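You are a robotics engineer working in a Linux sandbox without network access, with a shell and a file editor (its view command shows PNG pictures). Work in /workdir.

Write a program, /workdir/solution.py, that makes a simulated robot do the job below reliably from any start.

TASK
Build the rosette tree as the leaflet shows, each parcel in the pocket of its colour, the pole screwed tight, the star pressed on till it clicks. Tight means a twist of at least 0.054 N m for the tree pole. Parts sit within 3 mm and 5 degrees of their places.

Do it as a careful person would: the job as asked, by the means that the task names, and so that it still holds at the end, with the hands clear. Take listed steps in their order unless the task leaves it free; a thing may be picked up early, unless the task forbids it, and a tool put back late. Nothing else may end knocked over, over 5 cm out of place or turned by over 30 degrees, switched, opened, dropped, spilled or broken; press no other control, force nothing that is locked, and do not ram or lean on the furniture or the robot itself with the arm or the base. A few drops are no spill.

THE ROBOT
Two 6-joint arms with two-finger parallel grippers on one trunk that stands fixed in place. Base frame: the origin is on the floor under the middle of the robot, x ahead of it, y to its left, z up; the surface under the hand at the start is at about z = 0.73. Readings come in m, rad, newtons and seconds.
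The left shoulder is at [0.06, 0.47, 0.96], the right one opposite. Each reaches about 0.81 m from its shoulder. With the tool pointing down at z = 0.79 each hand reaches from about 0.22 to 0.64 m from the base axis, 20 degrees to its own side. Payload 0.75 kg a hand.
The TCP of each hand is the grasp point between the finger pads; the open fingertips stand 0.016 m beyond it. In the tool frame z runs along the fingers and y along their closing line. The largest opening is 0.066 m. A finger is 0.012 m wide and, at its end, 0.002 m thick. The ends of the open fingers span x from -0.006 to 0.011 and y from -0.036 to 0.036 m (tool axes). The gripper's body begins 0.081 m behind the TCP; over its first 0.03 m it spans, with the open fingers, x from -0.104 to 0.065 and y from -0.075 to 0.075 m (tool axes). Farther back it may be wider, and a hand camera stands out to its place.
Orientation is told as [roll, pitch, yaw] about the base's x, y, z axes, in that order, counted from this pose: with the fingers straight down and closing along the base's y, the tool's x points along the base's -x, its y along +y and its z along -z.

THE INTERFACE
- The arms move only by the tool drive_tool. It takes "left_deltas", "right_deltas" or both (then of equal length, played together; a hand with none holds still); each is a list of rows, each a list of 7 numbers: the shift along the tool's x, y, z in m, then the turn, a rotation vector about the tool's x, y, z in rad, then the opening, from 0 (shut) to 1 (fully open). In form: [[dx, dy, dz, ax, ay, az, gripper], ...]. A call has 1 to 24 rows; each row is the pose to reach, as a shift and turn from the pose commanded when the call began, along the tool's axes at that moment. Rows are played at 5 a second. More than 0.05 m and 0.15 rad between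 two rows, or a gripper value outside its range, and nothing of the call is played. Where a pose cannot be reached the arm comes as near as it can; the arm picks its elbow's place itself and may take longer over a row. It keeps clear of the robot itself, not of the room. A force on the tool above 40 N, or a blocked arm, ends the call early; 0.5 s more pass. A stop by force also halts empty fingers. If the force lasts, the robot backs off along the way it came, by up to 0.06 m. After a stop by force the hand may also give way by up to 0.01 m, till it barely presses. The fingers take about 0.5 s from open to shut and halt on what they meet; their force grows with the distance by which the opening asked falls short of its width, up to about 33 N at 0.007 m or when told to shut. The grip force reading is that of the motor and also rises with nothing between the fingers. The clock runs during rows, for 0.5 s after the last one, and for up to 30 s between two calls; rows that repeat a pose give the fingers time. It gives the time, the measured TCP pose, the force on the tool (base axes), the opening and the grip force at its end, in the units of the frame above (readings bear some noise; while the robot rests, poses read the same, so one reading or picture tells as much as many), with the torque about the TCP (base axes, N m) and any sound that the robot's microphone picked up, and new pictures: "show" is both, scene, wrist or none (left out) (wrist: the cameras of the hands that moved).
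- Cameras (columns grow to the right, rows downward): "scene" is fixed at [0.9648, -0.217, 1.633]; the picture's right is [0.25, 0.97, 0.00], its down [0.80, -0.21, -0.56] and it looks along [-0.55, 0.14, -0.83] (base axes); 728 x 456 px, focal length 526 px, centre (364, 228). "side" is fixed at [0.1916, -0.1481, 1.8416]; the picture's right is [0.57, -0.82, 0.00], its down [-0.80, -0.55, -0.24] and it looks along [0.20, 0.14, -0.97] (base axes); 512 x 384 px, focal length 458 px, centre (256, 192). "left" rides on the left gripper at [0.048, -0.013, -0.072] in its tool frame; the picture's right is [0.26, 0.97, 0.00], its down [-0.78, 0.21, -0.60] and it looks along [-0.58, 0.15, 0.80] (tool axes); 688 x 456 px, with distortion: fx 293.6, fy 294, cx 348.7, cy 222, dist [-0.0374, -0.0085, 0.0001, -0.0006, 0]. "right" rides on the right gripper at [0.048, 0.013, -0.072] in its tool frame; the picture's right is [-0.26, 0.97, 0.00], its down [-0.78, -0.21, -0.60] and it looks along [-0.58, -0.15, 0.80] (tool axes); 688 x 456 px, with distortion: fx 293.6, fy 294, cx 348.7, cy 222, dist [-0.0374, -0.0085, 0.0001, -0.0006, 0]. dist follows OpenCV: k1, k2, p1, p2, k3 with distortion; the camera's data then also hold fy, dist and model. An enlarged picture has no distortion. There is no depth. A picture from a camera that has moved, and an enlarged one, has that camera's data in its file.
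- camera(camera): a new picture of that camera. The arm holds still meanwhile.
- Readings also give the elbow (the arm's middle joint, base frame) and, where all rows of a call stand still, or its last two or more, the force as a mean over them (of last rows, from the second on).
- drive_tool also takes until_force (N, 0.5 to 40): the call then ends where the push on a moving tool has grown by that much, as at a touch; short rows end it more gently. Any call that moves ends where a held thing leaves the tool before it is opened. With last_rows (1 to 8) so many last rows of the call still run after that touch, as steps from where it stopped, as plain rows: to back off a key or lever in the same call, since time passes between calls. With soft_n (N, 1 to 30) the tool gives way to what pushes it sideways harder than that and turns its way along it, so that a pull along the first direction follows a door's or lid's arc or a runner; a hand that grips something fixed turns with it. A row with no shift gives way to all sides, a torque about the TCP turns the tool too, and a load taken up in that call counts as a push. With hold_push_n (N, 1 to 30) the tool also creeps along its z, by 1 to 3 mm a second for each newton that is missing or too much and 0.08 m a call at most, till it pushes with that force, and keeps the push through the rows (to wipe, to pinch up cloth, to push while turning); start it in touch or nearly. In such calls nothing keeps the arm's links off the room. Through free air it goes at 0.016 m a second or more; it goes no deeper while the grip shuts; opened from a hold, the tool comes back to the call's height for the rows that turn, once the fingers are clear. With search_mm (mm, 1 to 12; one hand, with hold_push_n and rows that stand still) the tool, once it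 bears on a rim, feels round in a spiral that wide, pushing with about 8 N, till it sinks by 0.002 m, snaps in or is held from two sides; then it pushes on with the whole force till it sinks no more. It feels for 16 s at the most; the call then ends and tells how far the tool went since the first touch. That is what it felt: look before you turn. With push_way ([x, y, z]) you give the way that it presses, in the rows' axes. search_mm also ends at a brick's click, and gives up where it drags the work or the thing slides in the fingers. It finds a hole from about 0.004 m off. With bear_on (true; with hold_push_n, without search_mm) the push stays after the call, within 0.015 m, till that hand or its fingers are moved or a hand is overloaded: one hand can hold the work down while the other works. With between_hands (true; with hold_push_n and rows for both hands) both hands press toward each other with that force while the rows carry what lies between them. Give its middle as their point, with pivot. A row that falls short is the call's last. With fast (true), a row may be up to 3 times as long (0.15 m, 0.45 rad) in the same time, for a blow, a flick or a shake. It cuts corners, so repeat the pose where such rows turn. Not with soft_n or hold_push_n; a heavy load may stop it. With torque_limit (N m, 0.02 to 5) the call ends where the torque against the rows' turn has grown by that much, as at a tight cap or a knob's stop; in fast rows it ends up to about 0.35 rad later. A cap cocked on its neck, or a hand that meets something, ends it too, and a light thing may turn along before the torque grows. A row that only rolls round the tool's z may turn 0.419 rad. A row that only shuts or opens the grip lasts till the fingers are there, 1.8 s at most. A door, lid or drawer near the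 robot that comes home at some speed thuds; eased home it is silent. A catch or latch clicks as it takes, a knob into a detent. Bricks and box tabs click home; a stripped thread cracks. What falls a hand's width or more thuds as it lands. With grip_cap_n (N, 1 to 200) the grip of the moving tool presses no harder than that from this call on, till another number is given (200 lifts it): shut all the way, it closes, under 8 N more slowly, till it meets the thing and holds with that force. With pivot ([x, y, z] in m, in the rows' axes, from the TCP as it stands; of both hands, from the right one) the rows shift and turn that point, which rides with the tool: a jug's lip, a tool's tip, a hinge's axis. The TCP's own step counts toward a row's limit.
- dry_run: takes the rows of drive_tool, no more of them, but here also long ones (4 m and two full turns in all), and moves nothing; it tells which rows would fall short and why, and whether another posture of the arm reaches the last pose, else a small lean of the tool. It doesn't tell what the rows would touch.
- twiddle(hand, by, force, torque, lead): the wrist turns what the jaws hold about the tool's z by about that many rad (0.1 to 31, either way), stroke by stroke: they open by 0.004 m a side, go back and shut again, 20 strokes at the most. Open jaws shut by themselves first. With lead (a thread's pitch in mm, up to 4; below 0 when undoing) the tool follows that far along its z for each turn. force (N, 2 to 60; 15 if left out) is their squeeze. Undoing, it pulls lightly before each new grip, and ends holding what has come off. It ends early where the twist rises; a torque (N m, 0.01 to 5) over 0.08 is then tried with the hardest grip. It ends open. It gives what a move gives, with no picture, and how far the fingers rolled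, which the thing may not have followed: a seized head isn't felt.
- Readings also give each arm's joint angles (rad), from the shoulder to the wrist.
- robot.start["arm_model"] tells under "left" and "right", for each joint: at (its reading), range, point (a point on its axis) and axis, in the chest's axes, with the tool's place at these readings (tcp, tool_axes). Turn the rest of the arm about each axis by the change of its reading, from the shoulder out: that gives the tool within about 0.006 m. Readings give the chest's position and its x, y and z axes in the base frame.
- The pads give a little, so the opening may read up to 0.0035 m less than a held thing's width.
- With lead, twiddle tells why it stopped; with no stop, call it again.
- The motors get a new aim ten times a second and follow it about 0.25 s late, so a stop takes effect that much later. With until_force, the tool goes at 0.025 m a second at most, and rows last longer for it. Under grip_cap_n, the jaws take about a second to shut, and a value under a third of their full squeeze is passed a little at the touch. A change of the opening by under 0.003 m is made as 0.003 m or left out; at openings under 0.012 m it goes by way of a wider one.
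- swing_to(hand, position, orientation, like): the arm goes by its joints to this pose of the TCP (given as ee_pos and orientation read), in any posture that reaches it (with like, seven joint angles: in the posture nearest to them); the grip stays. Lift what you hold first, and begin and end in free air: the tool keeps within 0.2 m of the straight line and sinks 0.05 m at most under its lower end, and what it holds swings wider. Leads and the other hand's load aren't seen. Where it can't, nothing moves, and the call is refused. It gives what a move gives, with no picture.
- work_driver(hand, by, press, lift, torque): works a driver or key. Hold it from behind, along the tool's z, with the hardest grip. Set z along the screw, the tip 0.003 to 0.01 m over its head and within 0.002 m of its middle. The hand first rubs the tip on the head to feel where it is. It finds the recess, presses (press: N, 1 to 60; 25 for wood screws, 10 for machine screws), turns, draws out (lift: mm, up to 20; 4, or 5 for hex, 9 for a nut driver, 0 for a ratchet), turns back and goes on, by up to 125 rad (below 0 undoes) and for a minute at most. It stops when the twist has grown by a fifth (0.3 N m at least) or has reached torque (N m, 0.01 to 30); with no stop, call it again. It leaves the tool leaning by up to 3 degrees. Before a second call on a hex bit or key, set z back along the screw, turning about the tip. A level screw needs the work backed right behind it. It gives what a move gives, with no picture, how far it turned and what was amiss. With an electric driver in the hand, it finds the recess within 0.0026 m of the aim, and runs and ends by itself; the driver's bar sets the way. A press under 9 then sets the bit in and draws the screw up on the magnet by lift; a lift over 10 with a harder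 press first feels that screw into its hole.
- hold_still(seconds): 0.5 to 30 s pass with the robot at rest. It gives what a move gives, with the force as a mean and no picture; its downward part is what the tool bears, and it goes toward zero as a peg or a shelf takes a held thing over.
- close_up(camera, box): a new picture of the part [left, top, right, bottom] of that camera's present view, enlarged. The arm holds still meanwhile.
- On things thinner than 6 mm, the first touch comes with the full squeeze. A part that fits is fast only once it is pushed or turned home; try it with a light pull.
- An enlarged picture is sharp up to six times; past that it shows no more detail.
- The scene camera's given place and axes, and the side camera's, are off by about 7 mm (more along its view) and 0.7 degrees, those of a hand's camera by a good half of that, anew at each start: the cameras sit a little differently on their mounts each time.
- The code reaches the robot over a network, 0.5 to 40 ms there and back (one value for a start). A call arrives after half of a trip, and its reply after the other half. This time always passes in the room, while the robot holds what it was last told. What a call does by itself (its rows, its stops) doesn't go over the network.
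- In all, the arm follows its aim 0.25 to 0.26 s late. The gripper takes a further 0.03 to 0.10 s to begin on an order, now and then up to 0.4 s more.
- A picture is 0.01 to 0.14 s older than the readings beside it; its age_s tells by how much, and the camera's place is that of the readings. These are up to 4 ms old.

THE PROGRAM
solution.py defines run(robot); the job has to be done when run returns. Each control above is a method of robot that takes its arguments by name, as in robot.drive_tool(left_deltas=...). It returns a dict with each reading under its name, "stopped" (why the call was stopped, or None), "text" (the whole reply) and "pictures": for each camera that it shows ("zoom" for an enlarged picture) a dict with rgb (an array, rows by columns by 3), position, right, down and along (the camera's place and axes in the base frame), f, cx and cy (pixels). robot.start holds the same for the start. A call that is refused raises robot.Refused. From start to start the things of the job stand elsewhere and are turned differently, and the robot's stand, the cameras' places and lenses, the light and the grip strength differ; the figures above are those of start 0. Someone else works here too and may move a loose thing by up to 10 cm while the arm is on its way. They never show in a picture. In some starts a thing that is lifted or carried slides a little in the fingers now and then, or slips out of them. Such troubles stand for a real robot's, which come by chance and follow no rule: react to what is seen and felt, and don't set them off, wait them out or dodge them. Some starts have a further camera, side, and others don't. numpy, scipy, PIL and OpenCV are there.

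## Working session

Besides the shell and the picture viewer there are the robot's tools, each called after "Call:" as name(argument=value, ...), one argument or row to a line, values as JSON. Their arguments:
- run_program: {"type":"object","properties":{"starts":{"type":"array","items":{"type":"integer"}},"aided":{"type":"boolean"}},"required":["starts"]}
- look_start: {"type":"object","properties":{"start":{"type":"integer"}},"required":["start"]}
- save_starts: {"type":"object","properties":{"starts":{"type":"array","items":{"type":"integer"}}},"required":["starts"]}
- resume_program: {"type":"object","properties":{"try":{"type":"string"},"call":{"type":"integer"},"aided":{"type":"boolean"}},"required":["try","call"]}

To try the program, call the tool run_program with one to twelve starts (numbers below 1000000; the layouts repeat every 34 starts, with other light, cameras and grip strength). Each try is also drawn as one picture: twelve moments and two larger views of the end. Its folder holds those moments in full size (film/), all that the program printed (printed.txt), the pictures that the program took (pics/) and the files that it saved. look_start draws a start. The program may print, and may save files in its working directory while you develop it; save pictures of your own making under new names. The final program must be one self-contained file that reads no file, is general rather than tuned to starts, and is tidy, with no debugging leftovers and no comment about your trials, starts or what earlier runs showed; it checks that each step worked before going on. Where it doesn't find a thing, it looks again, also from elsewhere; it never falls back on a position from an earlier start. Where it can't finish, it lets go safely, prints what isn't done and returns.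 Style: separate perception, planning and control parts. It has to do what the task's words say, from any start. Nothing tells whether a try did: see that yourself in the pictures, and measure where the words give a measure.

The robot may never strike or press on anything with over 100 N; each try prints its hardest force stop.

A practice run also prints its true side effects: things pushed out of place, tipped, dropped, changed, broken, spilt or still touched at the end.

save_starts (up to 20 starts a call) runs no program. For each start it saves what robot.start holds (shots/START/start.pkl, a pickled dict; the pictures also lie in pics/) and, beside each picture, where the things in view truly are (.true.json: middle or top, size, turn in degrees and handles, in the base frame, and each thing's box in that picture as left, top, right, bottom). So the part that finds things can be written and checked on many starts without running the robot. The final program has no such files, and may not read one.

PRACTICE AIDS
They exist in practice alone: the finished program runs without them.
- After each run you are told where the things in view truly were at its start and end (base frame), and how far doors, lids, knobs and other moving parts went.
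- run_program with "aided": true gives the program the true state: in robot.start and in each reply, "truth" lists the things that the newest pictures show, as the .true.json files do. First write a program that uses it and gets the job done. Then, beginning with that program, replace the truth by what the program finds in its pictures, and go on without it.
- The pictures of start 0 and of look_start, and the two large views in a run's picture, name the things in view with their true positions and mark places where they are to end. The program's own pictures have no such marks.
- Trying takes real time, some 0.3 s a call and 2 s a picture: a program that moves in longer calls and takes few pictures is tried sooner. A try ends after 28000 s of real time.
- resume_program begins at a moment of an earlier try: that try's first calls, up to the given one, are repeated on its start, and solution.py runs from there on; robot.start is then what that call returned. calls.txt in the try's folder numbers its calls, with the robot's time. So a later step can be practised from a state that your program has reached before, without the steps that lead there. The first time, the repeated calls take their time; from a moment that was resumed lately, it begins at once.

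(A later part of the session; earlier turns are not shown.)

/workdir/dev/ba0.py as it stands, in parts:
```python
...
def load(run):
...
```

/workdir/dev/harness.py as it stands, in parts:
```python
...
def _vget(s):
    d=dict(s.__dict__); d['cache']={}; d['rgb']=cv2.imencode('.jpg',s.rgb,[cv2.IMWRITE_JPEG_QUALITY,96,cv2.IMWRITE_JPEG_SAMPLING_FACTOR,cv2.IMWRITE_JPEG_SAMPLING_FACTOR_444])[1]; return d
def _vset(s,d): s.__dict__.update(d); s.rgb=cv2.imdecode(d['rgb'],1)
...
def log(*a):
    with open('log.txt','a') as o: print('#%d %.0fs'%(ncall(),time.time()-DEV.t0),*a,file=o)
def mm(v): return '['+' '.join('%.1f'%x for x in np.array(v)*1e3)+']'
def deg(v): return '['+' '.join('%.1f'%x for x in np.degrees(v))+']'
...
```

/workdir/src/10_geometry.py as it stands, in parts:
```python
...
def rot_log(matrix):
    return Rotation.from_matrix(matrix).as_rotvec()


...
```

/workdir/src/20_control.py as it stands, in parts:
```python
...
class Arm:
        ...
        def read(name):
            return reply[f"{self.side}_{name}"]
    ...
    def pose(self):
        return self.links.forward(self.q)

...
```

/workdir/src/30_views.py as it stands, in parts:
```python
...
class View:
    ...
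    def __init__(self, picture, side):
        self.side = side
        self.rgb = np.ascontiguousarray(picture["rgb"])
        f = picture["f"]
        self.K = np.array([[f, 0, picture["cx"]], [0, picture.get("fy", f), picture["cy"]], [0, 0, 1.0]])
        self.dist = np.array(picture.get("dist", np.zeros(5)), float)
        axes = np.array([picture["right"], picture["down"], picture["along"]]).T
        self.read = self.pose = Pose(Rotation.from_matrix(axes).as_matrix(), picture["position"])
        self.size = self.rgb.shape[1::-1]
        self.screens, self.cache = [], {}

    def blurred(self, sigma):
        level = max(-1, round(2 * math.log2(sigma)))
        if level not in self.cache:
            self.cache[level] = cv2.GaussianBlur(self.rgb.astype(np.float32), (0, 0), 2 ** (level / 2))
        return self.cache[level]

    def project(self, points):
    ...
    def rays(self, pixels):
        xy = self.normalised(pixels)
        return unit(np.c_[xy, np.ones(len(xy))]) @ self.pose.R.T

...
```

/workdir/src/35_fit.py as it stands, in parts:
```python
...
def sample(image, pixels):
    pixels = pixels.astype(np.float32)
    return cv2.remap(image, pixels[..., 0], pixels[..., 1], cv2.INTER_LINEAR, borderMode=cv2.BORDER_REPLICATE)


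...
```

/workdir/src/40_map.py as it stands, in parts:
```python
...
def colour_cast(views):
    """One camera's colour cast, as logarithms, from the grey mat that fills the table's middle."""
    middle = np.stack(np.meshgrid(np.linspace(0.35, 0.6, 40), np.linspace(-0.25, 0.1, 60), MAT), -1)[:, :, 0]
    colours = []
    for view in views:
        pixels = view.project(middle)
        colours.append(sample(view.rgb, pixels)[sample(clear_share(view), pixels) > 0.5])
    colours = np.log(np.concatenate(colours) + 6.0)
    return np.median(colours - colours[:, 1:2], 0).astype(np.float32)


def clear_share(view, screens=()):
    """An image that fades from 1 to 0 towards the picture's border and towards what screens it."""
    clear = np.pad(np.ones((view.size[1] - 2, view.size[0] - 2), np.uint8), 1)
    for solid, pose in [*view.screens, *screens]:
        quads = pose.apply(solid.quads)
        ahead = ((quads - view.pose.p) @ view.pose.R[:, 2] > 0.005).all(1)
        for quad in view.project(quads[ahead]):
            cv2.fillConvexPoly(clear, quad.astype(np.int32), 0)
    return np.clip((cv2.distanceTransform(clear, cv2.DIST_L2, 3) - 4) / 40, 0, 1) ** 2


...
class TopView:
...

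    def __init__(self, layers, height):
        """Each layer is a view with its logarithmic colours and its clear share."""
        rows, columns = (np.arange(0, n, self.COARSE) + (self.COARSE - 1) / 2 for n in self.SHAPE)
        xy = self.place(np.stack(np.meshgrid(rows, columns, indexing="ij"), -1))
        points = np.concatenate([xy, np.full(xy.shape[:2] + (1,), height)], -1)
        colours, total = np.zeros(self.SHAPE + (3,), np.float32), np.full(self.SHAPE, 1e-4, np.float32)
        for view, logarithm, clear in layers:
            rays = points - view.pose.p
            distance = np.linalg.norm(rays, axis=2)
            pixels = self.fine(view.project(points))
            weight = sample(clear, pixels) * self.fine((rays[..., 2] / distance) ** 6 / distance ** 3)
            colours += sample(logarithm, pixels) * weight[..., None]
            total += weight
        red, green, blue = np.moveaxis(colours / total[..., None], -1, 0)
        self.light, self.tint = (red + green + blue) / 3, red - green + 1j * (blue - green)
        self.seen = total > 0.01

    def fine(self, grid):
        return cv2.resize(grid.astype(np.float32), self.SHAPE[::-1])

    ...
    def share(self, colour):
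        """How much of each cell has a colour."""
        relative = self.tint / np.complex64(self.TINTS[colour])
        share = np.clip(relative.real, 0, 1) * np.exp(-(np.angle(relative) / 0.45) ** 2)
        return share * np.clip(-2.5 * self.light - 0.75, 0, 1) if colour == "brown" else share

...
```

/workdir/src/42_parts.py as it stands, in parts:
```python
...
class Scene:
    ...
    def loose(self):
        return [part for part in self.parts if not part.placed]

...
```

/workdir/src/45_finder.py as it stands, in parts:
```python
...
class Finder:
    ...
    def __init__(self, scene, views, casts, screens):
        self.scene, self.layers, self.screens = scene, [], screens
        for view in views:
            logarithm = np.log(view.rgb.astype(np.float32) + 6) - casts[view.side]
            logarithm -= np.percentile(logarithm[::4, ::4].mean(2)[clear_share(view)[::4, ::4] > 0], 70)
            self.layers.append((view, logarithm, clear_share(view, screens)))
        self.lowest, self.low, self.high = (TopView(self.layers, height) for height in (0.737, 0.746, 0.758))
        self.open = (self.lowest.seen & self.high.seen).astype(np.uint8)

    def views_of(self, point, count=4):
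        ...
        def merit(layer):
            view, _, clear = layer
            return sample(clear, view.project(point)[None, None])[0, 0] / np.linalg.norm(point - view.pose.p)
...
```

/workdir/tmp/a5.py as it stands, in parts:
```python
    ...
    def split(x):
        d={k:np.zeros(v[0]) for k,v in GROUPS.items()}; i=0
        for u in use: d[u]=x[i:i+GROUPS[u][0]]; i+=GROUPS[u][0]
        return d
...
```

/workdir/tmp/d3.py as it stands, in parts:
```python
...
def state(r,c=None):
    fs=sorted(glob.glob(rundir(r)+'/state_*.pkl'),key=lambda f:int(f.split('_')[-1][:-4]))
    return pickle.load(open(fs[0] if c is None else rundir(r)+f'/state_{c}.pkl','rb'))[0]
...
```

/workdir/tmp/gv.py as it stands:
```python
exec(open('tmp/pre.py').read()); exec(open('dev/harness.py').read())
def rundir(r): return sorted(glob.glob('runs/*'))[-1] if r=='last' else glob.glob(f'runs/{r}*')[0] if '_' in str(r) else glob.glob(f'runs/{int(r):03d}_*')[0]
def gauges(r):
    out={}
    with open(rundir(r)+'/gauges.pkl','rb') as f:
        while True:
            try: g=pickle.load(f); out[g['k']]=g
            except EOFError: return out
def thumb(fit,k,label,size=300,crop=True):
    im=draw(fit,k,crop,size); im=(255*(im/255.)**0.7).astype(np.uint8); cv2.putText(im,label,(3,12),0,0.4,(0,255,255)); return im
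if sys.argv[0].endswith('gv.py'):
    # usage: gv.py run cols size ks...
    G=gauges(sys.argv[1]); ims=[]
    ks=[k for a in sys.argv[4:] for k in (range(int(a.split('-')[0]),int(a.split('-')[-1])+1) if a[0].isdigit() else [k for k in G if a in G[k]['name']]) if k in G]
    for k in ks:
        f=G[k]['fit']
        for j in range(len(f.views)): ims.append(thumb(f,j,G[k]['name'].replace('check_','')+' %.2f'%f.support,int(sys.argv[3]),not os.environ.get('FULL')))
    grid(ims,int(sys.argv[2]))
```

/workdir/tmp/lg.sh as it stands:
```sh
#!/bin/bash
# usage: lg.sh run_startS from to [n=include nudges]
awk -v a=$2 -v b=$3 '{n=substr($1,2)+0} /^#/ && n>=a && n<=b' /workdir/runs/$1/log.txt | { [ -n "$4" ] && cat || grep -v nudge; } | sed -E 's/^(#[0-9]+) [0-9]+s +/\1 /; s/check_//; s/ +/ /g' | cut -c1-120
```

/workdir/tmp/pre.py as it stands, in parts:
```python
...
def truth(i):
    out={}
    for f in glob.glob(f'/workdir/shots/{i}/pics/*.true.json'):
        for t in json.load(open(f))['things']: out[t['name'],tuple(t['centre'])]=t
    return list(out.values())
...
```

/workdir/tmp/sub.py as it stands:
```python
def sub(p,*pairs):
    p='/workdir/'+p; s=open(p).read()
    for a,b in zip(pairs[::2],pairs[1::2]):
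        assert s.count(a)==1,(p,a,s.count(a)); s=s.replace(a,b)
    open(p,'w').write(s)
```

```bash
cd /workdir && python3 - <<'E'
exec(open('tmp/sub.py').read())
sub('src/30_views.py','''        self.screens, self.cache = [], {}

    def blurred(self, sigma):
        level = max(-1, round(2 * math.log2(sigma)))
        if level not in self.cache:
            self.cache[level] = cv2.GaussianBlur(self.rgb.astype(np.float32), (0, 0), 2 ** (level / 2))
        return self.cache[level]
''','''        self.screens = []

    def blurred(self, sigma):
        return self.blurred_to(max(-1, round(2 * math.log2(sigma))))

    @functools.lru_cache(12)
    def blurred_to(self, half_octaves):
        return cv2.GaussianBlur(self.rgb.astype(np.float32), (0, 0), 2 ** (half_octaves / 2))
''')
sub('src/40_map.py','''    def __init__(self, layers, height):
        """Each layer is a view with its logarithmic colours and its clear share."""
''','''    def __init__(self, layers, height):
        """Each layer is a view with its clear share and the logarithm of the mat's colour in it."""
''','''        for view, logarithm, clear in layers:
''','''        for view, clear, grey in layers:
''','''            weight = sample(clear, pixels) * self.fine((rays[..., 2] / distance) ** 6 / distance ** 3)
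            colours += sample(logarithm, pixels) * weight[..., None]
''','''            weight = sample(clear, pixels) * self.fine((rays[..., 2] / distance) ** 6 / distance ** 3 / 255)
            logarithm = cv2.LUT(view.rgb, np.float32(np.log(np.arange(256) + 6)[None, :, None] - grey))
            colours += sample(logarithm, pixels) * weight[..., None]
''','''"""An image that fades from 1 to 0 towards''','''"""An image that fades from 255 to 0 towards''','''    return np.clip((cv2.distanceTransform(clear, cv2.DIST_L2, 3) - 4) / 40, 0, 1) ** 2
''','''    return np.uint8(255 * np.clip((cv2.distanceTransform(clear, cv2.DIST_L2, 3) - 4) / 40, 0, 1) ** 2)
''','sample(clear_share(view), pixels) > 0.5','sample(clear_share(view), pixels) > 127')
sub('src/45_finder.py','''            logarithm = np.log(view.rgb.astype(np.float32) + 6) - casts[view.side]
            logarithm -= np.percentile(logarithm[::4, ::4].mean(2)[clear_share(view)[::4, ::4] > 0], 70)
            self.layers.append((view, logarithm, clear_share(view, screens)))
''','''            logarithm = np.log(view.rgb[::4, ::4][clear_share(view)[::4, ::4] > 0] + 6.0) - casts[view.side]
            self.layers.append((view, clear_share(view, screens), casts[view.side] + np.percentile(logarithm.mean(1), 70)))
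''','view, _, clear = layer','view, clear, _ = layer')
sub('dev/harness.py',"d['cache']={}; ","")
E
python3 tmp/mem.py 94; python3 -c "import threadpoolctl" ; python3 -c "
import numpy, cv2; print(numpy.__version__, cv2.__version__, cv2.getNumThreads()); numpy.show_config()" | grep -i -A3 blas | head -20; env | grep -i thread
```

```text
start cur 11 peak 11 MB cpu 0.0
imports cur 88 peak 88 MB cpu 0.6
loaded cur 122 peak 122 MB cpu 0.6
calib cur 168 peak 204 MB cpu 11.0
cast cur 170 peak 204 MB cpu 11.1
finder cur 236 peak 236 MB cpu 13.5
base cur 262 peak 262 MB cpu 15.9
parts cur 263 peak 295 MB cpu 29.9
posts cur 263 peak 295 MB cpu 30.2
rescue cur 263 peak 295 MB cpu 36.2
    "blas": {
      "name": "scipy-openblas",
      "found": true,
      "version": "0.3.30",
      "detection method": "pkgconfig",
      "openblas configuration": "OpenBLAS 0.3.30  USE64BITINT DYNAMIC_ARCH NO_AFFINITY Haswell MAX_THREADS=64",
      "pc file directory": "/project/.openblas"
    },
    "lapack": {
      "name": "scipy-openblas",
      "found": true,
      "version": "0.3.30",
      "detection method": "pkgconfig",
      "openblas configuration": "OpenBLAS 0.3.30  USE64BITINT DYNAMIC_ARCH NO_AFFINITY Haswell MAX_THREADS=64",
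      "pc file directory": "/project/.openblas"
    }Traceback (most recent call last):
  File "<string>", line 1, in <module>
    import threadpoolctl
ModuleNotFoundError: No module named 'threadpoolctl'
numpy/__config__.py:155: UserWarning: Install `pyyaml` for better output
  warnings.warn("Install `pyyaml` for better output", stacklevel=1)
```

```bash
cd /workdir && grep -h -E "TROUBLE|END" runs/041_start{3,4,8,11}/log.txt | cut -c1-130; tmp/lg.sh 041_start3 660 760 n
```

```text
#652 2045s TROUBLE the giant green rosette does not sit well in the hand
#658 2056s TROUBLE the giant green rosette does not sit well in the hand
#1309 3310s TROUBLE the red bead is not where it was seen
#1460 3531s TROUBLE the red bead does not sit well in the hand
#1475 3573s TROUBLE the red bead is not where it was seen
#1475 3573s END
#99 699s TROUBLE the blue parcel is not where it was seen
#602 1783s TROUBLE the brown trunk is not where it was seen
#797 2044s TROUBLE the giant green rosette is not where it was seen
#1084 2451s TROUBLE the red bead does not sit well in the hand
#1268 2704s TROUBLE the large green rosette is not where it was seen
#1268 2704s END
#94 673s TROUBLE not all parts have been found
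#331 1025s TROUBLE there is no way to bring the blue parcel
#431 1133s TROUBLE there is no way to bring the blue parcel
#513 1224s TROUBLE there is no way to bring the blue parcel
#513 1225s TROUBLE there is no way to bring the blue parcel
#513 1225s END
#244 965s TROUBLE the blue parcel does not sit well in the hand
#247 969s TROUBLE the blue parcel does not sit well in the hand
#256 989s TROUBLE the blue parcel is not where it was seen
#1428 3304s TROUBLE there is no way to bring the gold star
#1428 3305s TROUBLE there is no way to bring the gold star
#1428 3305s END
#660 nudge [-0.2 0.3 0.3] F [-10.9 0.8 8.5]
#661 nudge [-0.0 0.5 -0.1] F [-7.4 0.9 6.9]
#662 nudge [0.4 -0.3 0.3] F [-10.5 0.9 6.2]
#667 g89 lying ROSETTE n1 sup 0.68 d [1.9 -0.8 -0.0] [-0.0 0.1 -0.8]
#667 ERRAND giant green rosette left lean 0.92 cost 0.2 at [592.7 347.6 742.6] 
#671 g90 lying ROSETTE n1 sup 0.65 d [0.1 0.2 0.0] [-0.0 -0.0 -1.3]
#674 nudge [-0.8 0.5 -0.8] F [-11. 0.2 7.8]
#676 g91 lying ROSETTE n2 sup 0.64 d [0.0 0.0 0.0] [0.0 -0.0 -2.9]
#677 nudge [-1.5 -0.6 -0.7] F [-12.7 -1.2 7.3]
#678 nudge [-0.5 -0.2 0.2] F [-11.3 -0.6 7.9]
#679 nudge [0.7 0.8 -0.1] F [-11.7 -0.5 7.8]
#680 nudge [0.0 -0.8 -0.0] F [ 9.1 -0.3 -9. ]
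#683 grip 0.0205 0.8
#686 g92 held ROSETTE n1 sup 0.75 d [0.8 1.3 -0.8] [0.8 1.5 -0.2]
#698 g93 pole_top POLE_TOP n2 sup 0.73 d [1.0 -2.8 -0.1] [0.0 0.0 -0.0]
#703 g94 held ROSETTE n1 sup 0.77 d [0.4 0.2 1.7] [-0.4 -0.4 0.0]
#705 nudge [1.2 0.1 1.3] F [ 21. -14.7 0.2]
#706 nudge [0.7 -0.1 0.9] F [ 6.6 -3.9 1.3]
#707 nudge [1.7 1.2 2.1] F [ 8.5 -7.2 3. ]
#708 nudge [-0.4 0.4 -0.3] F [11. -7.6 3.9]
#709 nudge [-0.9 0.1 -1.8] F [14.6 -9.8 -2. ]
#710 nudge [1.2 -0.4 3.5] F [-11.1 7.8 -5.8]
#711 nudge [-0.3 0.4 -3.2] F [0.5 0. 3.4]
#712 nudge [-0.8 0.4 -1.0] F [ 16.9 -12. -1.9]
#713 nudge [1.1 -1.1 2.0] F [-10.3 8. 1.3]
#714 nudge [-0.3 0.9 -1.5] F [ 3.4 -2.6 4.8]
#716 g95 held ROSETTE n1 sup 0.82 d [-0.8 -0.3 -0.1] [2.9 -0.1 -0.0]
#724 g96 lying ROSETTE n1 sup 0.76 d [-0.0 1.6 0.3] [0.4 -0.2 -1.2]
#724 ERRAND red bead right lean 0.92 cost 0.2 at [297.9 -239.2 742.1] 
#731 g97 lying BEAD n1 sup 0.95 d [-1.4 0.1 1.5] [0.1 -0.0 -1.5]
#734 nudge [-2.0 -0.5 0.4] F [-6.5 -0.9 9.3]
#736 g98 lying BEAD n2 sup 0.92 d [-0.1 -0.1 0.1] [0.0 0.0 -2.1]
#737 nudge [3.2 -0.0 1.1] F [6.2 0.9 5.9]
#738 nudge [1.7 0.7 0.7] F [5.8 2.8 4.4]
#739 nudge [0.0 0.3 -0.4] F [4.9 2.7 4.7]
#742 grip 0.02 8.8
#745 g99 held BEAD n1 sup 0.95 d [-0.9 0.4 0.2] [0.0 0.2 0.0]
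#754 g100 pole_top POLE_TOP n2 sup 0.80 d [-3.3 4.7 0.1] [0.0 0.0 -0.0]
#757 g101 held BEAD n1 sup 0.93 d [0.0 -0.6 -0.5] [0.1 -0.1 0.0]
#759 nudge [0.3 0.5 0.6] F [-6.8 -7.4 0.5]
#760 nudge [-0.2 -1.8 -3.2] F [2.1 4.7 5.8]
```

```bash
cd /workdir && tmp/lg.sh 041_start3 605 660 n; echo; tmp/lg.sh 041_start3 1425 1462 n; echo; tmp/lg.sh 041_start4 1050 1090 n
```

```text
#605 nudge [0.4 0.5 0.1] F [-12.6 -0.9 7.4]
#608 grip 0.0211 1.2
#611 g83 held ROSETTE n1 sup 0.75 d [0.7 1.3 -1.3] [1.4 2.1 -0.2]
#623 g84 pole_top POLE_TOP n2 sup 0.70 d [-0.4 -0.3 0.3] [0.0 0.0 0.0]
#627 g85 held ROSETTE n1 sup 0.75 d [0.1 0.8 0.6] [0.9 0.8 -0.0]
#629 nudge [-0.6 -0.0 -3.5] F [ 0.6 -0.3 4.3]
#630 nudge [0.1 -0.0 4.4] F [-0.8 -1.1 -7.1]
#631 nudge [0.6 -0.4 0.1] F [ 1.1 -3.7 6.9]
#632 nudge [-0.9 0.6 -0.1] F [ 13.6 -22.3 -0.4]
#633 nudge [-0.3 0.4 1.2] F [-10.9 15.9 -1.1]
#634 nudge [0.6 -0.3 0.1] F [-11.9 20. -4. ]
#635 nudge [0.1 -0.2 -0.3] F [ 14.4 -21.8 -0.5]
#636 nudge [0.3 0.0 -1.9] F [-2.8 7.7 2.7]
#637 nudge [0.5 -0.1 -0.3] F [ 11.4 -16.7 -2.1]
#638 nudge [0.7 0.1 2.4] F [ 0.9 -1.3 6.2]
#640 g86 held ROSETTE n1 sup 0.89 d [-0.0 -0.1 2.0] [1.6 6.3 -0.1]
#642 nudge [0.6 0.3 -0.7] F [ 1.4 -3.3 5.3]
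#643 nudge [-0.2 -0.0 -0.8] F [ 4.9 -7.6 -4.4]
#644 nudge [0.5 0.1 1.8] F [ 7.8 -11.2 2.6]
#645 nudge [-0.3 -0.1 -1.0] F [ 1.3 -5.6 4.7]
#646 nudge [0.2 0.3 1.0] F [-5.7 10.1 -4.8]
#647 nudge [0.4 -0.0 0.5] F [ 8.5 -13. 2.1]
#648 nudge [0.6 0.1 0.6] F [ 2. -2.9 4.5]
#649 nudge [1.0 -0.1 2.1] F [ 0.5 -1.4 4.9]
#650 nudge [1.1 -0.2 3.1] F [ 1.9 -2.6 6.3]
#652 g87 held ROSETTE n1 sup 0.10 d [-0.0 -0.1 -3.1] [-1.3 -5.0 0.1]
#652 TROUBLE the giant green rosette does not sit well in the hand
#658 g88 held ROSETTE n1 sup 0.14 d [-0.3 -0.6 -3.8] [-0.8 -0.5 0.1]
#658 TROUBLE the giant green rosette does not sit well in the hand
#660 nudge [-0.2 0.3 0.3] F [-10.9 0.8 8.5]

#1426 g174 held BEAD n1 sup 0.91 d [-0.4 -2.0 0.2] [0.0 3.1 0.1]
#1434 g175 pole_top POLE_TOP n2 sup 0.60 d [-0.7 1.4 -0.1] [0.0 0.0 -0.0]
#1438 g176 held BEAD n1 sup 0.89 d [-0.2 -0.2 0.4] [0.0 -0.1 0.0]
#1440 nudge [-0.5 -0.6 0.8] F [-0.7 1.2 4.2]
#1441 nudge [-0.1 0.2 -1.2] F [ 1.1 -0.8 -1.6]
#1442 nudge [0.6 0.8 2.7] F [ 16.1 -17. 1.3]
#1443 nudge [-0.3 0.9 1.2] F [-14.8 16.9 -4.6]
#1444 nudge [1.3 -0.9 2.0] F [-1.5 2.4 3.4]
#1445 nudge [-0.0 -0.6 0.9] F [ 13. -13.9 -0.1]
#1446 nudge [0.2 -0.3 1.2] F [ 11.7 -12. -1.1]
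#1447 nudge [0.9 -0.4 0.5] F [ 3.6 -4.3 6.6]
#1448 nudge [0.1 -0.6 1.5] F [ 17.4 -19.2 1.2]
#1449 nudge [0.7 -1.0 2.7] F [ 6.7 -6.8 9.4]
#1451 g177 held BEAD n1 sup 0.57 d [0.5 0.6 2.4] [1.6 0.8 0.0]
#1453 nudge [0.3 1.1 -2.7] F [-5. 6.6 1.4]
#1454 nudge [0.2 -0.1 0.2] F [ 15.6 -16.6 1.3]
#1455 nudge [0.1 -0.2 -0.6] F [ 12.7 -13.3 4.6]
#1456 nudge [1.3 0.1 0.6] F [ 4.3 -4.8 7.2]
#1457 nudge [1.3 -0.1 2.6] F [ 2.7 -1.9 6. ]
#1458 nudge [1.3 -0.0 4.9] F [ 5.6 -4.7 8.4]
#1460 g178 held BEAD n1 sup 0.42 d [-0.2 -0.3 -0.6] [3.1 2.4 -0.1]
#1460 TROUBLE the red bead does not sit well in the hand

#1050 nudge [-0.3 -0.4 0.9] F [-6.3 -5.8 6.3]
#1051 nudge [0.9 -0.4 0.0] F [-3.1 -7.8 7.3]
#1054 grip 0.0213 5.1
#1057 g109 held BEAD n1 sup 0.97 d [-0.0 -0.4 -0.4] [0.2 0.3 0.0]
#1068 g110 pole_top POLE_TOP n2 sup 0.65 d [-0.1 0.3 -0.0] [0.0 0.0 -0.0]
#1071 g111 held BEAD n1 sup 0.94 d [-0.8 0.5 0.1] [-0.2 0.2 -0.0]
#1073 nudge [-0.7 0.3 -2.2] F [1.9 2. 5.9]
#1074 nudge [0.0 -0.3 0.1] F [11.2 5.4 -2. ]
#1075 nudge [-1.6 -0.2 -0.5] F [1.1 1.4 6.8]
#1076 nudge [1.3 -0.3 -0.4] F [-11.9 -4.7 -2.8]
#1077 nudge [0.0 1.0 1.7] F [15.5 6.1 -0.2]
#1078 nudge [-0.2 1.3 0.6] F [1.7 1.5 4.8]
#1079 nudge [-0.2 -0.1 -0.5] F [ 2.9 2.7 -0.4]
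#1080 nudge [0.6 0.3 -0.9] F [1.6 1.1 4.7]
#1081 nudge [1.3 0.3 2.0] F [14. 6.5 0.7]
#1082 nudge [0.5 0.2 -0.3] F [ 1. -0.1 4.4]
#1084 g112 held BEAD n1 sup 0.29 d [-0.1 0.1 -0.7] [-3.3 1.9 -0.2]
#1084 TROUBLE the red bead does not sit well in the hand
```

```bash
cd /workdir && ls; ls dev; for d in runs/0*; do s=$(grep -h -E '"rosette", |"bead"|squeeze' $d/solution.py 2>/dev/null | grep -E 'kind, middle|radius, middle, height, squeeze = 0.010|rosette.*squeeze|cap' | tr -s ' ' | cut -c1-110 | tr '\n' '|'); echo "$d $s"; done | awk '{k=$0; sub(/^[^ ]+/,"",k); if(k!=p) print; p=k}' | cut -c1-260; grep -l -i -E "crush|dent|squash" runs/*/printed.txt | head
```

```text
__pycache__
data
dev
pics
runs
shots
solution.py
src
start0
tmp
ba0.py
base0.py
build.sh
devtools.py
e1.py
e10.py
e11.py
e12.py
e13.py
e14.py
e15.py
e16.py
e17.py
e2.py
e3.py
e4.py
e5.py
e6.py
e7.py
e8.py
e9.py
harness.py
ik0.py
kin0.py
plot.py
resume.sh
s1.py
s2.py
t1.py
t2.py
x5.py
runs/002_start5 
runs/032_start0  radius, middle, height, squeeze = 0.010, -0.005, 0.01, 8| kind, middle, height, squeeze, grasps = "rosette", -0.017, 0.015, 1, tip_grasps(5.8)| arm.grip(0, rows=7, grip_cap_n=part.squeeze)| arm.grip(0, rows=5, grip_cap_n=pole.squeeze)|
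runs/037_start0  radius, middle, height, squeeze = 0.010, -0.005, 0.01, 8| kind, middle, height, squeeze, grasps = "rosette", -0.017, 0.015, 1, tip_grasps(5.8)| arm.grip(0, rows=7, grip_cap_n=part.squeeze)| arm.grip(0, rows=5, grip_cap_n=pole.squeeze if gaps[-
runs/038_start0  radius, middle, height, squeeze = 0.010, -0.005, 0.01, 8| kind, middle, height, squeeze, grasps = "rosette", -0.017, 0.015, 1, tip_grasps(5.8)| arm.grip(0, rows=7, grip_cap_n=part.squeeze)| arm.grip(0, rows=5, grip_cap_n=pole.squeeze if gap > 
runs/041_start1  radius, middle, height, squeeze = 0.010, -0.005, 0.01, 8| kind, middle, height, squeeze, sure, grasps = "rosette", -0.017, 0.015, 1, 0.38, tip_grasps(5.8)| arm.grip(0, rows=7, grip_cap_n=part.squeeze)| arm.grip(0, rows=5, grip_cap_n=pole.squee
```

```bash
cd /workdir && grep -n -E "grip_cap|cap=" dev/e*.py dev/s*.py dev/t*.py dev/x5.py | cut -c1-220 | head -30; for d in runs/02* runs/030* runs/031*; do echo "== $d: $(grep -i -E 'grip|width|cap' $d/printed.txt | head -4 | cut -c1-160 | tr '\n' '|')"; done | cut -c1-500
```

```text
dev/e10.py:7:            l.grip(0,rows=4,grip_cap_n=cap); out.append((l.width,l.reply['left_grasp_force']))
dev/e10.py:10:        l.grip(0.030,rows=4,grip_cap_n=200); out=[]
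dev/e10.py:15:    l.grip(0,rows=8,grip_cap_n=14); print(l.width); l.grip(0.04); zoom_at(l,X-[0,0,0.004],0.014,f'open2')
dev/e12.py:16:    a.grip(0,rows=8,grip_cap_n=cap); print('grip',a.width,a.reply[a.side+'_grasp_force'])
dev/e13.py:18:    a.grip(0,rows=4,grip_cap_n=9)
dev/e15.py:29:        r.line(at(T,0.7,1.4,G)); r.line(at(T,1.2,1.4,G)); r.settle(at(T,1.2,1.4,G),0.001,tries=4); r.grip(0,rows=5,grip_cap_n=200); print(gz,r.width,r.reply['right_grasp_force'],r.reply['right_ft_torque'])
dev/e15.py:44:    r.grip(0,rows=7,grip_cap_n=14); print('grip',r.width,r.reply['right_grasp_force']); held=r.pose.inverse()@S
dev/e16.py:34:    r.grip(0,rows=7,grip_cap_n=200); print('grip',r.width)
dev/e6.py:21:    r.grip(0,rows=8,grip_cap_n=15); rep(r,'gripped')
dev/e7.py:9:        r.grip(0,rows=5,grip_cap_n=200); print('gz',gz,'w',r.width,r.reply['right_grasp_force'],end=' | ')
dev/e9.py:17:    a.grip(0,rows=6,grip_cap_n=cap); print('grip',a.width,a.reply[a.side+'_grasp_force'])
dev/t2.py:11:    cap=[15]*20+[200]*5
dev/t2.py:18:        turn(-a); arm.home_in(scene.base @ grasp, lead=0 * UP, tolerance=0.001); arm.grip(0,rows=5,grip_cap_n=cap[min(k+1,len(cap)-1)])
dev/x5.py:22:def resumed(robot,cap=None,shut=()):
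== runs/020_start5: grip 0.0205 1.1|grip 0.0205 7.5|
== runs/021_start5: 
== runs/022_start5: grip 0.0257 4.4|grip 0.0251 8.5|
== runs/023_start5: 
== runs/024_start5: 
== runs/025_start5: grip 0.0281 12.4|
== runs/026_start5: grip 0.0281|
== runs/027_start5: 
== runs/028_start5: 
== runs/029_start0: 
== runs/029_start1: 
== runs/030_start0: 
== runs/030_start15: 
== runs/030_start16: 
== runs/030_start17: 
== runs/030_start18: 
== runs/030_start2: 
== runs/030_start3: 
== runs/030_start7: 
== runs/031_start3: 
```

```bash
cd /workdir && cat dev/e10.py | cut -c1-200; for d in runs/01[5-9]* runs/02[01]*; do if cmp -s <(tail -5 $d/solution.py) <(tail -5 dev/e10.py); then echo $d; cat $d/printed.txt | cut -c1-400; fi; done; cat dev/e12.py | cut -c1-220 | head -40
```

```text
def run(robot):
    robot,l,r=resumed(robot)
    X=l.pose.apply([0.0035,0,0.008])
    for cap in(1,1.5,2,3,4,6):
        l.grip(0.030,rows=4); out=[]
        for k in range(4):
            l.grip(0,rows=4,grip_cap_n=cap); out.append((l.width,l.reply['left_grasp_force']))
        print('cap',cap,out); zoom_at(l,X-[0,0,0.004],0.014,f'cap{cap}')
    for w in(0.023,0.022,0.021,0.020,0.019,0.018):
        l.grip(0.030,rows=4,grip_cap_n=200); out=[]
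        for k in range(2):
            l.grip(w,rows=4); out.append((l.width,l.reply['left_grasp_force']))
        print('w',w,out); zoom_at(l,X-[0,0,0.004],0.014,f'w{w}')
    l.grip(0.03); zoom_at(l,X-[0,0,0.004],0.014,f'open')
    l.grip(0,rows=8,grip_cap_n=14); print(l.width); l.grip(0.04); zoom_at(l,X-[0,0,0.004],0.014,f'open2')
    l.line(l.pose.shifted([0,0,0.05]))
    done()
G=np.array([0.004,0.001,0.010])
def go(a,pose,**kw): a.follow([a.solve(pose)],**kw)
def yaw(P): return math.atan2(P.R[1,0],P.R[0,0])
def both(a,solid,held,B,name,half=0.05):
    P=a.pose@held; z=zoom_at(a,P.p-[0,0,0.02],half,name)
    f=Fit(solid,[z],P,[.003,.003,.003,.1,.1,.1]).refine((0.003,0.002,0.0012,0.0007,0.0005))
    b=Fit(BASE,[z],B,[.002,.002,.0005,.003,.003,.02],screens=[(solid,f.pose)]).refine()
    return f,b
def parcel(a,name,colour,X,yw,heading,lean,B,corner,h2,cap,tiltin=0):
    solid=parcel_solid(colour); X=np.array(X); a.opening=0.042/FULL_OPENING
    go(a,at(X+[0,0,0.15]-0.03*level(heading),heading,lean,G)); a.line(at(X+[0,0,0.04],heading,lean,G),rest=2); a.relax()
    z=zoom_at(a,X-[0,0,0.01],0.03,name+'_pre'); f=Fit(solid,[z],Pose(rot_z(np.radians(yw)),X),[.01,.01,.001,.01,.01,.1]).search(0.008,0.001).refine(); P=f.pose
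    print(name,(P.p*1e3).round(1),round(np.degrees(yaw(P)),1),round(f.support,2))
    heading+=wrap(yaw(P)-heading,np.pi/2); P=Pose(rot_z(heading),P.p)
    g=at(P.p-[0,0,0.006],heading,lean,G); a.line(g.shifted([0,0,0.015])); a.line(g,pace=0.5); a.settle(g,0.0008,tries=4)
    a.grip(0,rows=8,grip_cap_n=cap); print('grip',a.width,a.reply[a.side+'_grasp_force'])
    held=a.pose.inverse()@P
    a.line(g.shifted([0,0,0.06]),rest=2)
    def goal(B,held,up): return Pose(rot_z(yaw(B)+h2),B.apply([0.036*corner[0],0.036*corner[1],0.024+up]))@held.inverse()
    a.line(goal(B,held,0.035)); a.line(goal(B,held,0.006),pace=0.5); a.relax()
    for k in range(3):
        f,b=both(a,solid,held,B,f'{name}_{k}'); held=a.pose.inverse()@f.pose; B=b.pose
        w=goal(B,held,0.002); d=B.inverse()@f.pose
        print('  off',((d.p-[0.036*corner[0],0.036*corner[1],0.024])*1e3).round(2),'yaw',round(np.degrees(wrap(yaw(d)-h2)),1),'tilt',np.degrees(d.R[:2,2]).round(1),'sup',round(f.support,2),round(b.support,2),'B',(B.p*1e3
        if k<2: print('  settle',round(a.settle(w,0.0003,tries=6,weights=(1,1,0.3))*1e3,2))
    for up in (0.0,-0.003,-0.007,-0.010):
        w=goal(B,held,up); a.line(w,pace=0.1,learn=False); e=a.pose.p-w.p; print('   in',up,(e*1e3).round(1),a.force)
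        if e[2]>0.004: print('JAM'); break
    f,b=both(a,solid,held,B,f'{name}_in'); d=b.pose.inverse()@f.pose
    print('  end',((d.p-[0.036*corner[0],0.036*corner[1],0.024])*1e3).round(2),'tilt',np.degrees(d.R[:2,2]).round(1))
    a.relax(); a.grip(0.038); a.line(a.pose.shifted([0,0,0.05])); a.relax(); zoom_at(a,f.pose.p,0.04,name+'_end'); a.line(a.pose.shifted([-0.03,0,0.08]))
    return B
def run(robot):
    robot,l,r=resumed(robot); l.swing(park(l)); r.swing(park(r))
    B=Pose(None,[0.4725,-0.0645,0.7598])
    try:
        B=parcel(r,'p1','red',[0.36,-0.141,0.762],157,np.radians(67),0.3,B,(1,-1),np.pi/2,6)
        B=parcel(r,'p2','blue',[0.543,-0.2395,0.761],135,np.radians(45),0.3,B,(-1,-1),0,10)
        go(r,r.links.forward(park(r)))
        B=parcel(l,'p3','blue',[0.276,0.044,0.762],-32,np.radians(-32),0.8,B,(1,1),-np.pi/2,6)
```

```bash
cd /workdir && grep -l "^cap 1" runs/*/printed.txt | head -2; cat $(grep -l "^cap 1" runs/*/printed.txt | head -1) | cut -c1-300; ls $(dirname $(grep -l "^cap 1" runs/*/printed.txt | head -1))
```

```text
runs/019_start5/printed.txt
cap 1 [(0.0208, 1.0), (0.0205, 0.3), (0.0205, 0.6), (0.0205, 0.5)]
cap 1.5 [(0.0211, 1.7), (0.0208, 0.9), (0.0201, 1.5), (0.0198, 0.9)]
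cap 2 [(0.0208, 2.0), (0.0205, 1.6), (0.0198, 1.3), (0.0195, 1.5)]
cap 3 [(0.0205, 3.3), (0.0191, 2.4), (0.0188, 2.0), (0.0188, 1.2)]
cap 4 [(0.0208, 2.4), (0.0198, 2.8), (0.0191, 2.6), (0.0191, 1.8)]
cap 6 [(0.0198, 4.6), (0.0188, 4.2), (0.0182, 4.6), (0.0175, 4.1)]
w 0.023 [(0.0234, 0.1), (0.0234, 0.1)]
w 0.022 [(0.0224, 0.0), (0.0224, 0.1)]
Traceback (most recent call last):
  File "solution.py", line 811, in run
    l.grip(w,rows=4); out.append((l.width,l.reply['left_grasp_force']))
    ~~~~~~^^^^^^^^^^
  File "solution.py", line 452, in grip
    self.play([self.aim_joints] * rows, opening=float(np.clip(width / FULL_OPENING, 0, 1)), **options)
    ~~~~~~~~~^^^^^^^^^^^^^^^^^^^^^^^^^^^^^^^^^^^^^^^^^^^^^^^^^^^^^^^^^^^^^^^^^^^^^^^^^^^^^^^^^^^^^^^^^
  File "solution.py", line 381, in play
    raise Trouble(f"the {self.side} arm was stopped: {self.reply['stopped']}")
<run_path>.Trouble: the left arm was stopped: stopped in row 4 (left hand): the held thing left the tool; the commanded pose is now the measured one
calls.log
calls.txt
film
film.png
pics
printed.txt
solution.py
```

```bash
cd /workdir && python3 - <<'E'
import pickle,glob,numpy as np
np.set_printoptions(precision=2,suppress=True,linewidth=200)
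for i in sorted(int(f.split('/')[1]) for f in glob.glob('shots/*/start.pkl')):
    s=pickle.load(open(f'shots/{i}/start.pkl','rb')); p=s['pictures']['scene']
    print(i,np.array(p['position']),np.array(p['along']),round(p['f']),p['rgb'].shape[:2],'dist' in p, np.array(s['pictures']['side']['position']) if 'side' in s['pictures'] else '')
E
for r in 041_start3 041_start4 041_start11 039_start0; do echo $r; awk '/ERRAND/{if(n)printf "%s:%d/%d ",n,t,h; n=$4$5; h=0;t=0} /pole_top/{t++} /check_held/{h++} END{print ""}' runs/$r/log.txt; done
```

```text
0 [ 0.96 -0.22  1.63] [-0.55  0.14 -0.83] 526 (456, 728) False [ 0.19 -0.15  1.84]
1 [0.97 0.05 1.63] [-0.61 -0.17 -0.78] 563 (456, 728) False [0.09 0.06 1.86]
2 [0.93 0.26 1.69] [-0.45 -0.24 -0.86] 543 (456, 728) False [0.19 0.22 1.85]
3 [0.77 0.89 1.86] [-0.24 -0.58 -0.78] 626 (456, 728) False [ 0.13 -0.03  1.86]
4 [ 0.16 -0.84  1.59] [ 0.25  0.64 -0.73] 514 (456, 728) False [ 0.07 -0.07  1.86]
5 [ 0.06 -0.89  1.39] [ 0.31  0.76 -0.58] 626 (456, 728) False [0.51 0.05 1.89]
6 [ 0.13 -0.77  1.49] [ 0.27  0.63 -0.73] 531 (456, 728) False [ 0.5  -0.19  1.81]
7 [0.97 0.22 1.58] [-0.53 -0.39 -0.75] 541 (456, 728) False [ 0.13 -0.27  1.85]
8 [ 0.13 -0.79  1.42] [ 0.4   0.68 -0.61] 565 (456, 728) False [ 0.77 -0.07  1.8 ]
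9 [0.9  0.42 1.54] [-0.53 -0.41 -0.74] 569 (456, 728) False [0.17 0.15 1.82]
10 [0.92 0.1  1.65] [-0.57 -0.16 -0.8 ] 585 (456, 728) False [0.16 0.05 1.85]
11 [0.91 0.3  1.68] [-0.44 -0.3  -0.85] 503 (456, 728) False [ 0.21 -0.16  1.86]
12 [ 0.13 -0.63  1.72] [ 0.26  0.49 -0.83] 596 (456, 728) False [ 0.17 -0.04  1.88]
13 [ 0.14 -0.72  1.52] [ 0.29  0.63 -0.72] 496 (456, 728) False [ 0.71 -0.11  1.77]
14 [0.21 0.77 1.48] [ 0.27 -0.7  -0.66] 595 (456, 728) False [ 0.56 -0.06  2.22]
15 [ 0.21 -0.7   1.56] [ 0.3   0.58 -0.76] 497 (456, 728) False [ 0.55 -0.08  1.83]
16 [0.6  0.64 1.53] [-0.26 -0.6  -0.76] 589 (456, 728) False [0.07 0.02 1.87]
17 [0.74 0.47 1.65] [-0.31 -0.47 -0.83] 550 (456, 728) False [0.16 0.07 1.85]
18 [0.79 0.52 1.68] [-0.3  -0.42 -0.86] 485 (456, 728) False [0.21 0.1  1.84]
19 [0.63 0.68 1.55] [-0.25 -0.58 -0.78] 570 (456, 728) False [-0.   -0.03  2.18]
041_start3
blueparcel:0/4 redparcel:0/4 redparcel:0/6 blueparcel:0/6 woodenpole:0/2 browntrunk:1/5 giantgreen:1/5 giantgreen:1/3 redbead:1/5 hugecream:1/3 redbead:1/3 largegreen:1/3 redbead:1/3 mediumcream:1/3 redbead:1/3 smallgreen:1/3 redbead:1/5 littlecream:1/3 redbead:0/0 
041_start4
blueparcel:0/0 blueparcel:0/4 redparcel:0/4 blueparcel:0/4 redparcel:0/4 woodenpole:0/2 browntrunk:0/2 browntrunk:0/0 browntrunk:1/3 giantgreen:0/2 giantgreen:0/0 giantgreen:1/3 redbead:1/3 hugecream:1/3 redbead:1/3 redbead:1/3 
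041_start11
blueparcel:0/4 redparcel:0/4 redparcel:0/4 blueparcel:0/2 blueparcel:0/6 woodenpole:0/2 browntrunk:1/3 giantgreen:1/3 redbead:1/3 hugecream:1/3 redbead:1/3 largegreen:1/3 redbead:1/3 mediumcream:1/3 redbead:1/5 smallgreen:2/7 redbead:1/3 littlecream:1/3 redbead:1/3 
039_start0
```

```bash
cd /workdir && grep -E "ERRAND|TROUBLE|SURVEY" runs/041_start4/log.txt | sed -E 's/ [0-9]+s / /' | cut -c1-120; tmp/lg.sh 041_start4 94 99;  tmp/lg.sh 041_start4 570 602; tmp/lg.sh 041_start4 770 797;  tmp/lg.sh 041_start4 1240 1268
```

```text
#94 SURVEY missing: []
#94 ERRAND blue parcel right lean 0.35 cost 0.2 at [319.0 -227.7 747.2] 
#99 TROUBLE the blue parcel is not where it was seen
#197 SURVEY missing: []
#197 ERRAND blue parcel right lean 0.35 cost 0.3 at [321.9 -172.6 747.2] 
#235 ERRAND red parcel right lean 0.35 cost 0.2 at [276.6 -177.6 747.5] 
#277 ERRAND blue parcel right lean 0.35 cost 0.4 at [281.1 -123.3 747.2] 
#316 ERRAND red parcel right lean 0.35 cost 0.5 at [376.7 -165.1 746.9] 
#356 ERRAND wooden pole right lean 1.4 cost 0.0 at [556.1 -262.9 751.1] 
#560 ERRAND brown trunk left lean 0.78 cost 4.3 at [631.6 116.7 759.1] spot [294.5 -182.5 782.9]
#595 ERRAND brown trunk right lean 0.92 cost 0.2 at [294.5 -182.4 756.2] 
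#602 TROUBLE the brown trunk is not where it was seen
#702 SURVEY missing: []
#702 ERRAND brown trunk right lean 0.92 cost 0.2 at [291.1 -179.8 761.4] 
#754 ERRAND giant green rosette left lean 0.92 cost 4.6 at [533.6 100.9 743.2] spot [274.5 -22.5 756.9]
#789 ERRAND giant green rosette right lean 0.92 cost 0.2 at [276.0 -25.0 740.5] 
#797 TROUBLE the giant green rosette is not where it was seen
#882 SURVEY missing: []
#882 ERRAND giant green rosette right lean 0.92 cost 0.2 at [274.6 -22.8 742.8] 
#936 ERRAND red bead right lean 0.92 cost 0.2 at [325.6 -111.6 739.2] 
#986 ERRAND huge cream rosette right lean 0.92 cost 0.2 at [560.5 -489.2 739.5] 
#1038 ERRAND red bead right lean 0.78 cost 0.2 at [360.0 -214.5 740.4] 
#1084 TROUBLE the red bead does not sit well in the hand
#1166 SURVEY missing: []
#1166 ERRAND red bead right lean 0.78 cost 0.3 at [350.7 47.6 741.4] 
#1214 ERRAND large green rosette right lean 0.92 cost 0.1 at [440.1 -317.5 739.2] 
#1268 TROUBLE the large green rosette is not where it was seen
#94 SURVEY missing: []
#94 ERRAND blue parcel right lean 0.35 cost 0.2 at [319.0 -227.7 747.2] 
#99 g1 lying PARCEL n1 sup 0.04 d [8.9 3.3 0.4] [0.0 -0.0 0.4]
#99 g2 lying PARCEL n1 sup 0.05 d [9.5 3.1 -0.4] [-0.1 -0.7 0.5]
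#99 g3 lying PARCEL n1 sup 0.06 d [11.0 -0.5 -0.4] [0.6 2.7 -0.3]
#99 g4 lying PARCEL n1 sup 0.05 d [10.6 0.2 -0.7] [-1.6 1.4 0.8]
#99 g5 lying PARCEL n1 sup 0.07 d [10.2 -0.1 -0.4] [0.6 0.6 -0.7]
#99 g6 lying PARCEL n1 sup 0.03 d [7.4 5.9 1.0] [0.5 -0.0 -0.3]
#99 g7 lying PARCEL n1 sup 0.02 d [9.9 -1.0 -0.3] [0.4 1.0 -0.5]
#99 g8 lying PARCEL n1 sup 0.03 d [9.3 -1.5 0.7] [0.3 -0.5 -1.4]
#99 g9 lying PARCEL n1 sup 0.04 d [9.2 1.5 0.5] [1.5 -0.1 1.7]
#99 TROUBLE the blue parcel is not where it was seen
#572 g68 lying TRUNK n2 sup 0.81 d [-0.2 0.1 0.2] [0.0 0.1 -2.3]
#579 grip 0.0247 12.4
#582 g69 held TRUNK n1 sup 0.90 d [0.5 0.5 -0.5] [0.6 0.6 -0.0]
#586 g70 held TRUNK n1 sup 0.62 d [-0.3 0.0 -1.1] [2.4 -0.9 -0.1]
#595 g71 lying TRUNK n1 sup 0.74 d [0.0 0.1 -1.7] [0.1 -0.0 1.8]
#595 ERRAND brown trunk right lean 0.92 cost 0.2 at [294.5 -182.4 756.2] 
#602 g72 lying TRUNK n1 sup 0.38 d [-4.3 2.6 1.6] [0.0 0.1 1.3]
#602 TROUBLE the brown trunk is not where it was seen
#773 grip 0.0209 0.5
#776 g82 held ROSETTE n1 sup 0.68 d [0.0 -0.1 -1.0] [-0.1 1.0 -0.0]
#780 g83 held ROSETTE n1 sup 0.58 d [-0.0 -0.0 0.7] [1.6 0.2 0.0]
#789 g84 lying ROSETTE n1 sup 0.70 d [1.5 -2.5 0.6] [-0.0 0.0 -3.5]
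#789 ERRAND giant green rosette right lean 0.92 cost 0.2 at [276.0 -25.0 740.5] 
#797 g85 lying ROSETTE n1 sup 0.29 d [-3.3 3.3 2.4] [0.0 0.0 -1.3]
#797 TROUBLE the giant green rosette is not where it was seen
#1244 g123 pole_top POLE_TOP n2 sup 0.82 d [0.6 0.5 -0.1] [0.0 0.1 -0.0]
#1249 g124 held ROSETTE n1 sup 0.54 d [0.0 -0.3 1.2] [-0.7 1.8 0.0]
#1262 g125 held ROSETTE n1 sup 0.69 d [-0.0 -0.1 -1.7] [0.3 1.5 -0.0]
#1268 g126 lying ROSETTE n1 sup 0.13 d [-4.4 0.3 -0.2] [0.3 -1.2 0.6]
#1268 TROUBLE the large green rosette is not where it was seen
#1268 Traceback (most recent call last):
#1268 END
```

```bash
cd /workdir && grep -E "ERRAND|TROUBLE|SURVEY" runs/041_start8/log.txt | sed -E 's/ [0-9]+s / /' | cut -c1-150; grep -E "SURVEY|star" runs/041_start11/log.txt | cut -c1-150; cat > tmp/q1.py <<'E'
exec(open('tmp/d3.py').read())
for r,c,st in (('041_start8',513,8),('041_start11',1428,11)):
    b=state(r,c); S=b.scene
    print(r,'base',mm(S.base.p),deg(rot_log(S.base.R)),'mat',S.mat.round(3).tolist(),'leaflet',mm(S.leaflet.p))
    for p in S.loose(): print('  ',p.name,mm(p.centre) if p.pose else None, p.pose.R[:,2].round(2) if p.pose else '')
    print([ (t['name'],np.round(t['centre'],3).tolist()) for t in truth(st) if 'parcel' in t['name'] or 'star' in t['name']])
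E
python3 tmp/q1.py
```

```text
#94 SURVEY missing: ['tiny green rosette']
#94 TROUBLE not all parts have been found
#190 SURVEY missing: ['tiny green rosette']
#190 ERRAND red parcel left lean 0.35 cost 0.2 at [400.1 -54.6 749.6] 
#248 ERRAND blue parcel right lean 0.6 cost 0.5 at [313.9 113.8 750.3] 
#289 ERRAND red parcel right lean 0.6 cost 0.8 at [301.0 1.6 750.8] 
#331 TROUBLE there is no way to bring the blue parcel
#431 SURVEY missing: ['tiny green rosette']
#431 TROUBLE there is no way to bring the blue parcel
#513 SURVEY missing: []
#513 TROUBLE there is no way to bring the blue parcel
#513 TROUBLE there is no way to bring the blue parcel
#94 682s SURVEY missing: []
#354 1096s SURVEY missing: []
#1428 3304s TROUBLE there is no way to bring the gold star
#1428 3305s TROUBLE there is no way to bring the gold star
041_start8 base [522.9 -9.4 759.1] [0.1 0.3 0.3] mat [[0.296, -0.354], [0.844, 0.336]] leaflet [657.9 -4.7 739.0]
   blue parcel [624.2 -18.9 747.9] [-0.  0.  1.]
   wooden pole [606.9 -108.8 753.1] [ 0.02 -0.03  1.  ]
   brown trunk [576.2 133.0 761.3] [-0.  0.  1.]
   giant green rosette [636.5 314.3 743.0] [-0. -0.  1.]
   red bead [505.6 109.7 741.2] [ 0. -0.  1.]
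   huge cream rosette [585.4 -362.3 742.0] [ 0.05 -0.13  0.99]
   red bead [469.1 342.1 738.2] [0.04 0.69 0.72]
   large green rosette [507.3 -174.2 742.7] [-0. -0.  1.]
   red bead [369.8 238.6 743.1] [0. 0. 1.]
   medium cream rosette [427.7 133.8 743.0] [ 0. -0.  1.]
   red bead [346.0 58.0 742.1] [0. 0. 1.]
   small green rosette [440.6 -332.2 741.1] [ 0. -0.  1.]
   red bead [323.6 -164.3 743.4] [0. 0. 1.]
   little cream rosette [330.3 306.8 741.4] [ 0. -0.  1.]
   red bead [421.0 349.7 733.3] [0. 0. 1.]
   tiny green rosette [348.9 -366.8 736.8] [ 0.04 -0.27  0.96]
   gold star [415.7 -214.5 747.3] [-0.26 -0.96 -0.13]
[('red toy parcel', [0.4, -0.055, 0.751]), ('blue toy parcel', [0.314, 0.113, 0.751]), ('red toy parcel', [0.301, 0.001, 0.751]), ('blue toy parcel', [0.624, -0.02, 0.751])]
041_start11 base [520.9 -11.5 763.3] [-0.0 -0.3 0.1] mat [[0.294, -0.356], [0.85, 0.334]] leaflet [653.8 -4.5 739.0]
   gold star [333.7 -147.8 748.5] [ 0.19 -0.97 -0.13]
[('red toy parcel', [0.307, -0.022, 0.751]), ('blue toy parcel', [0.366, 0.05, 0.751]), ('red toy parcel', [0.507, 0.083, 0.751]), ('blue toy parcel', [0.359, -0.054, 0.751])]
```

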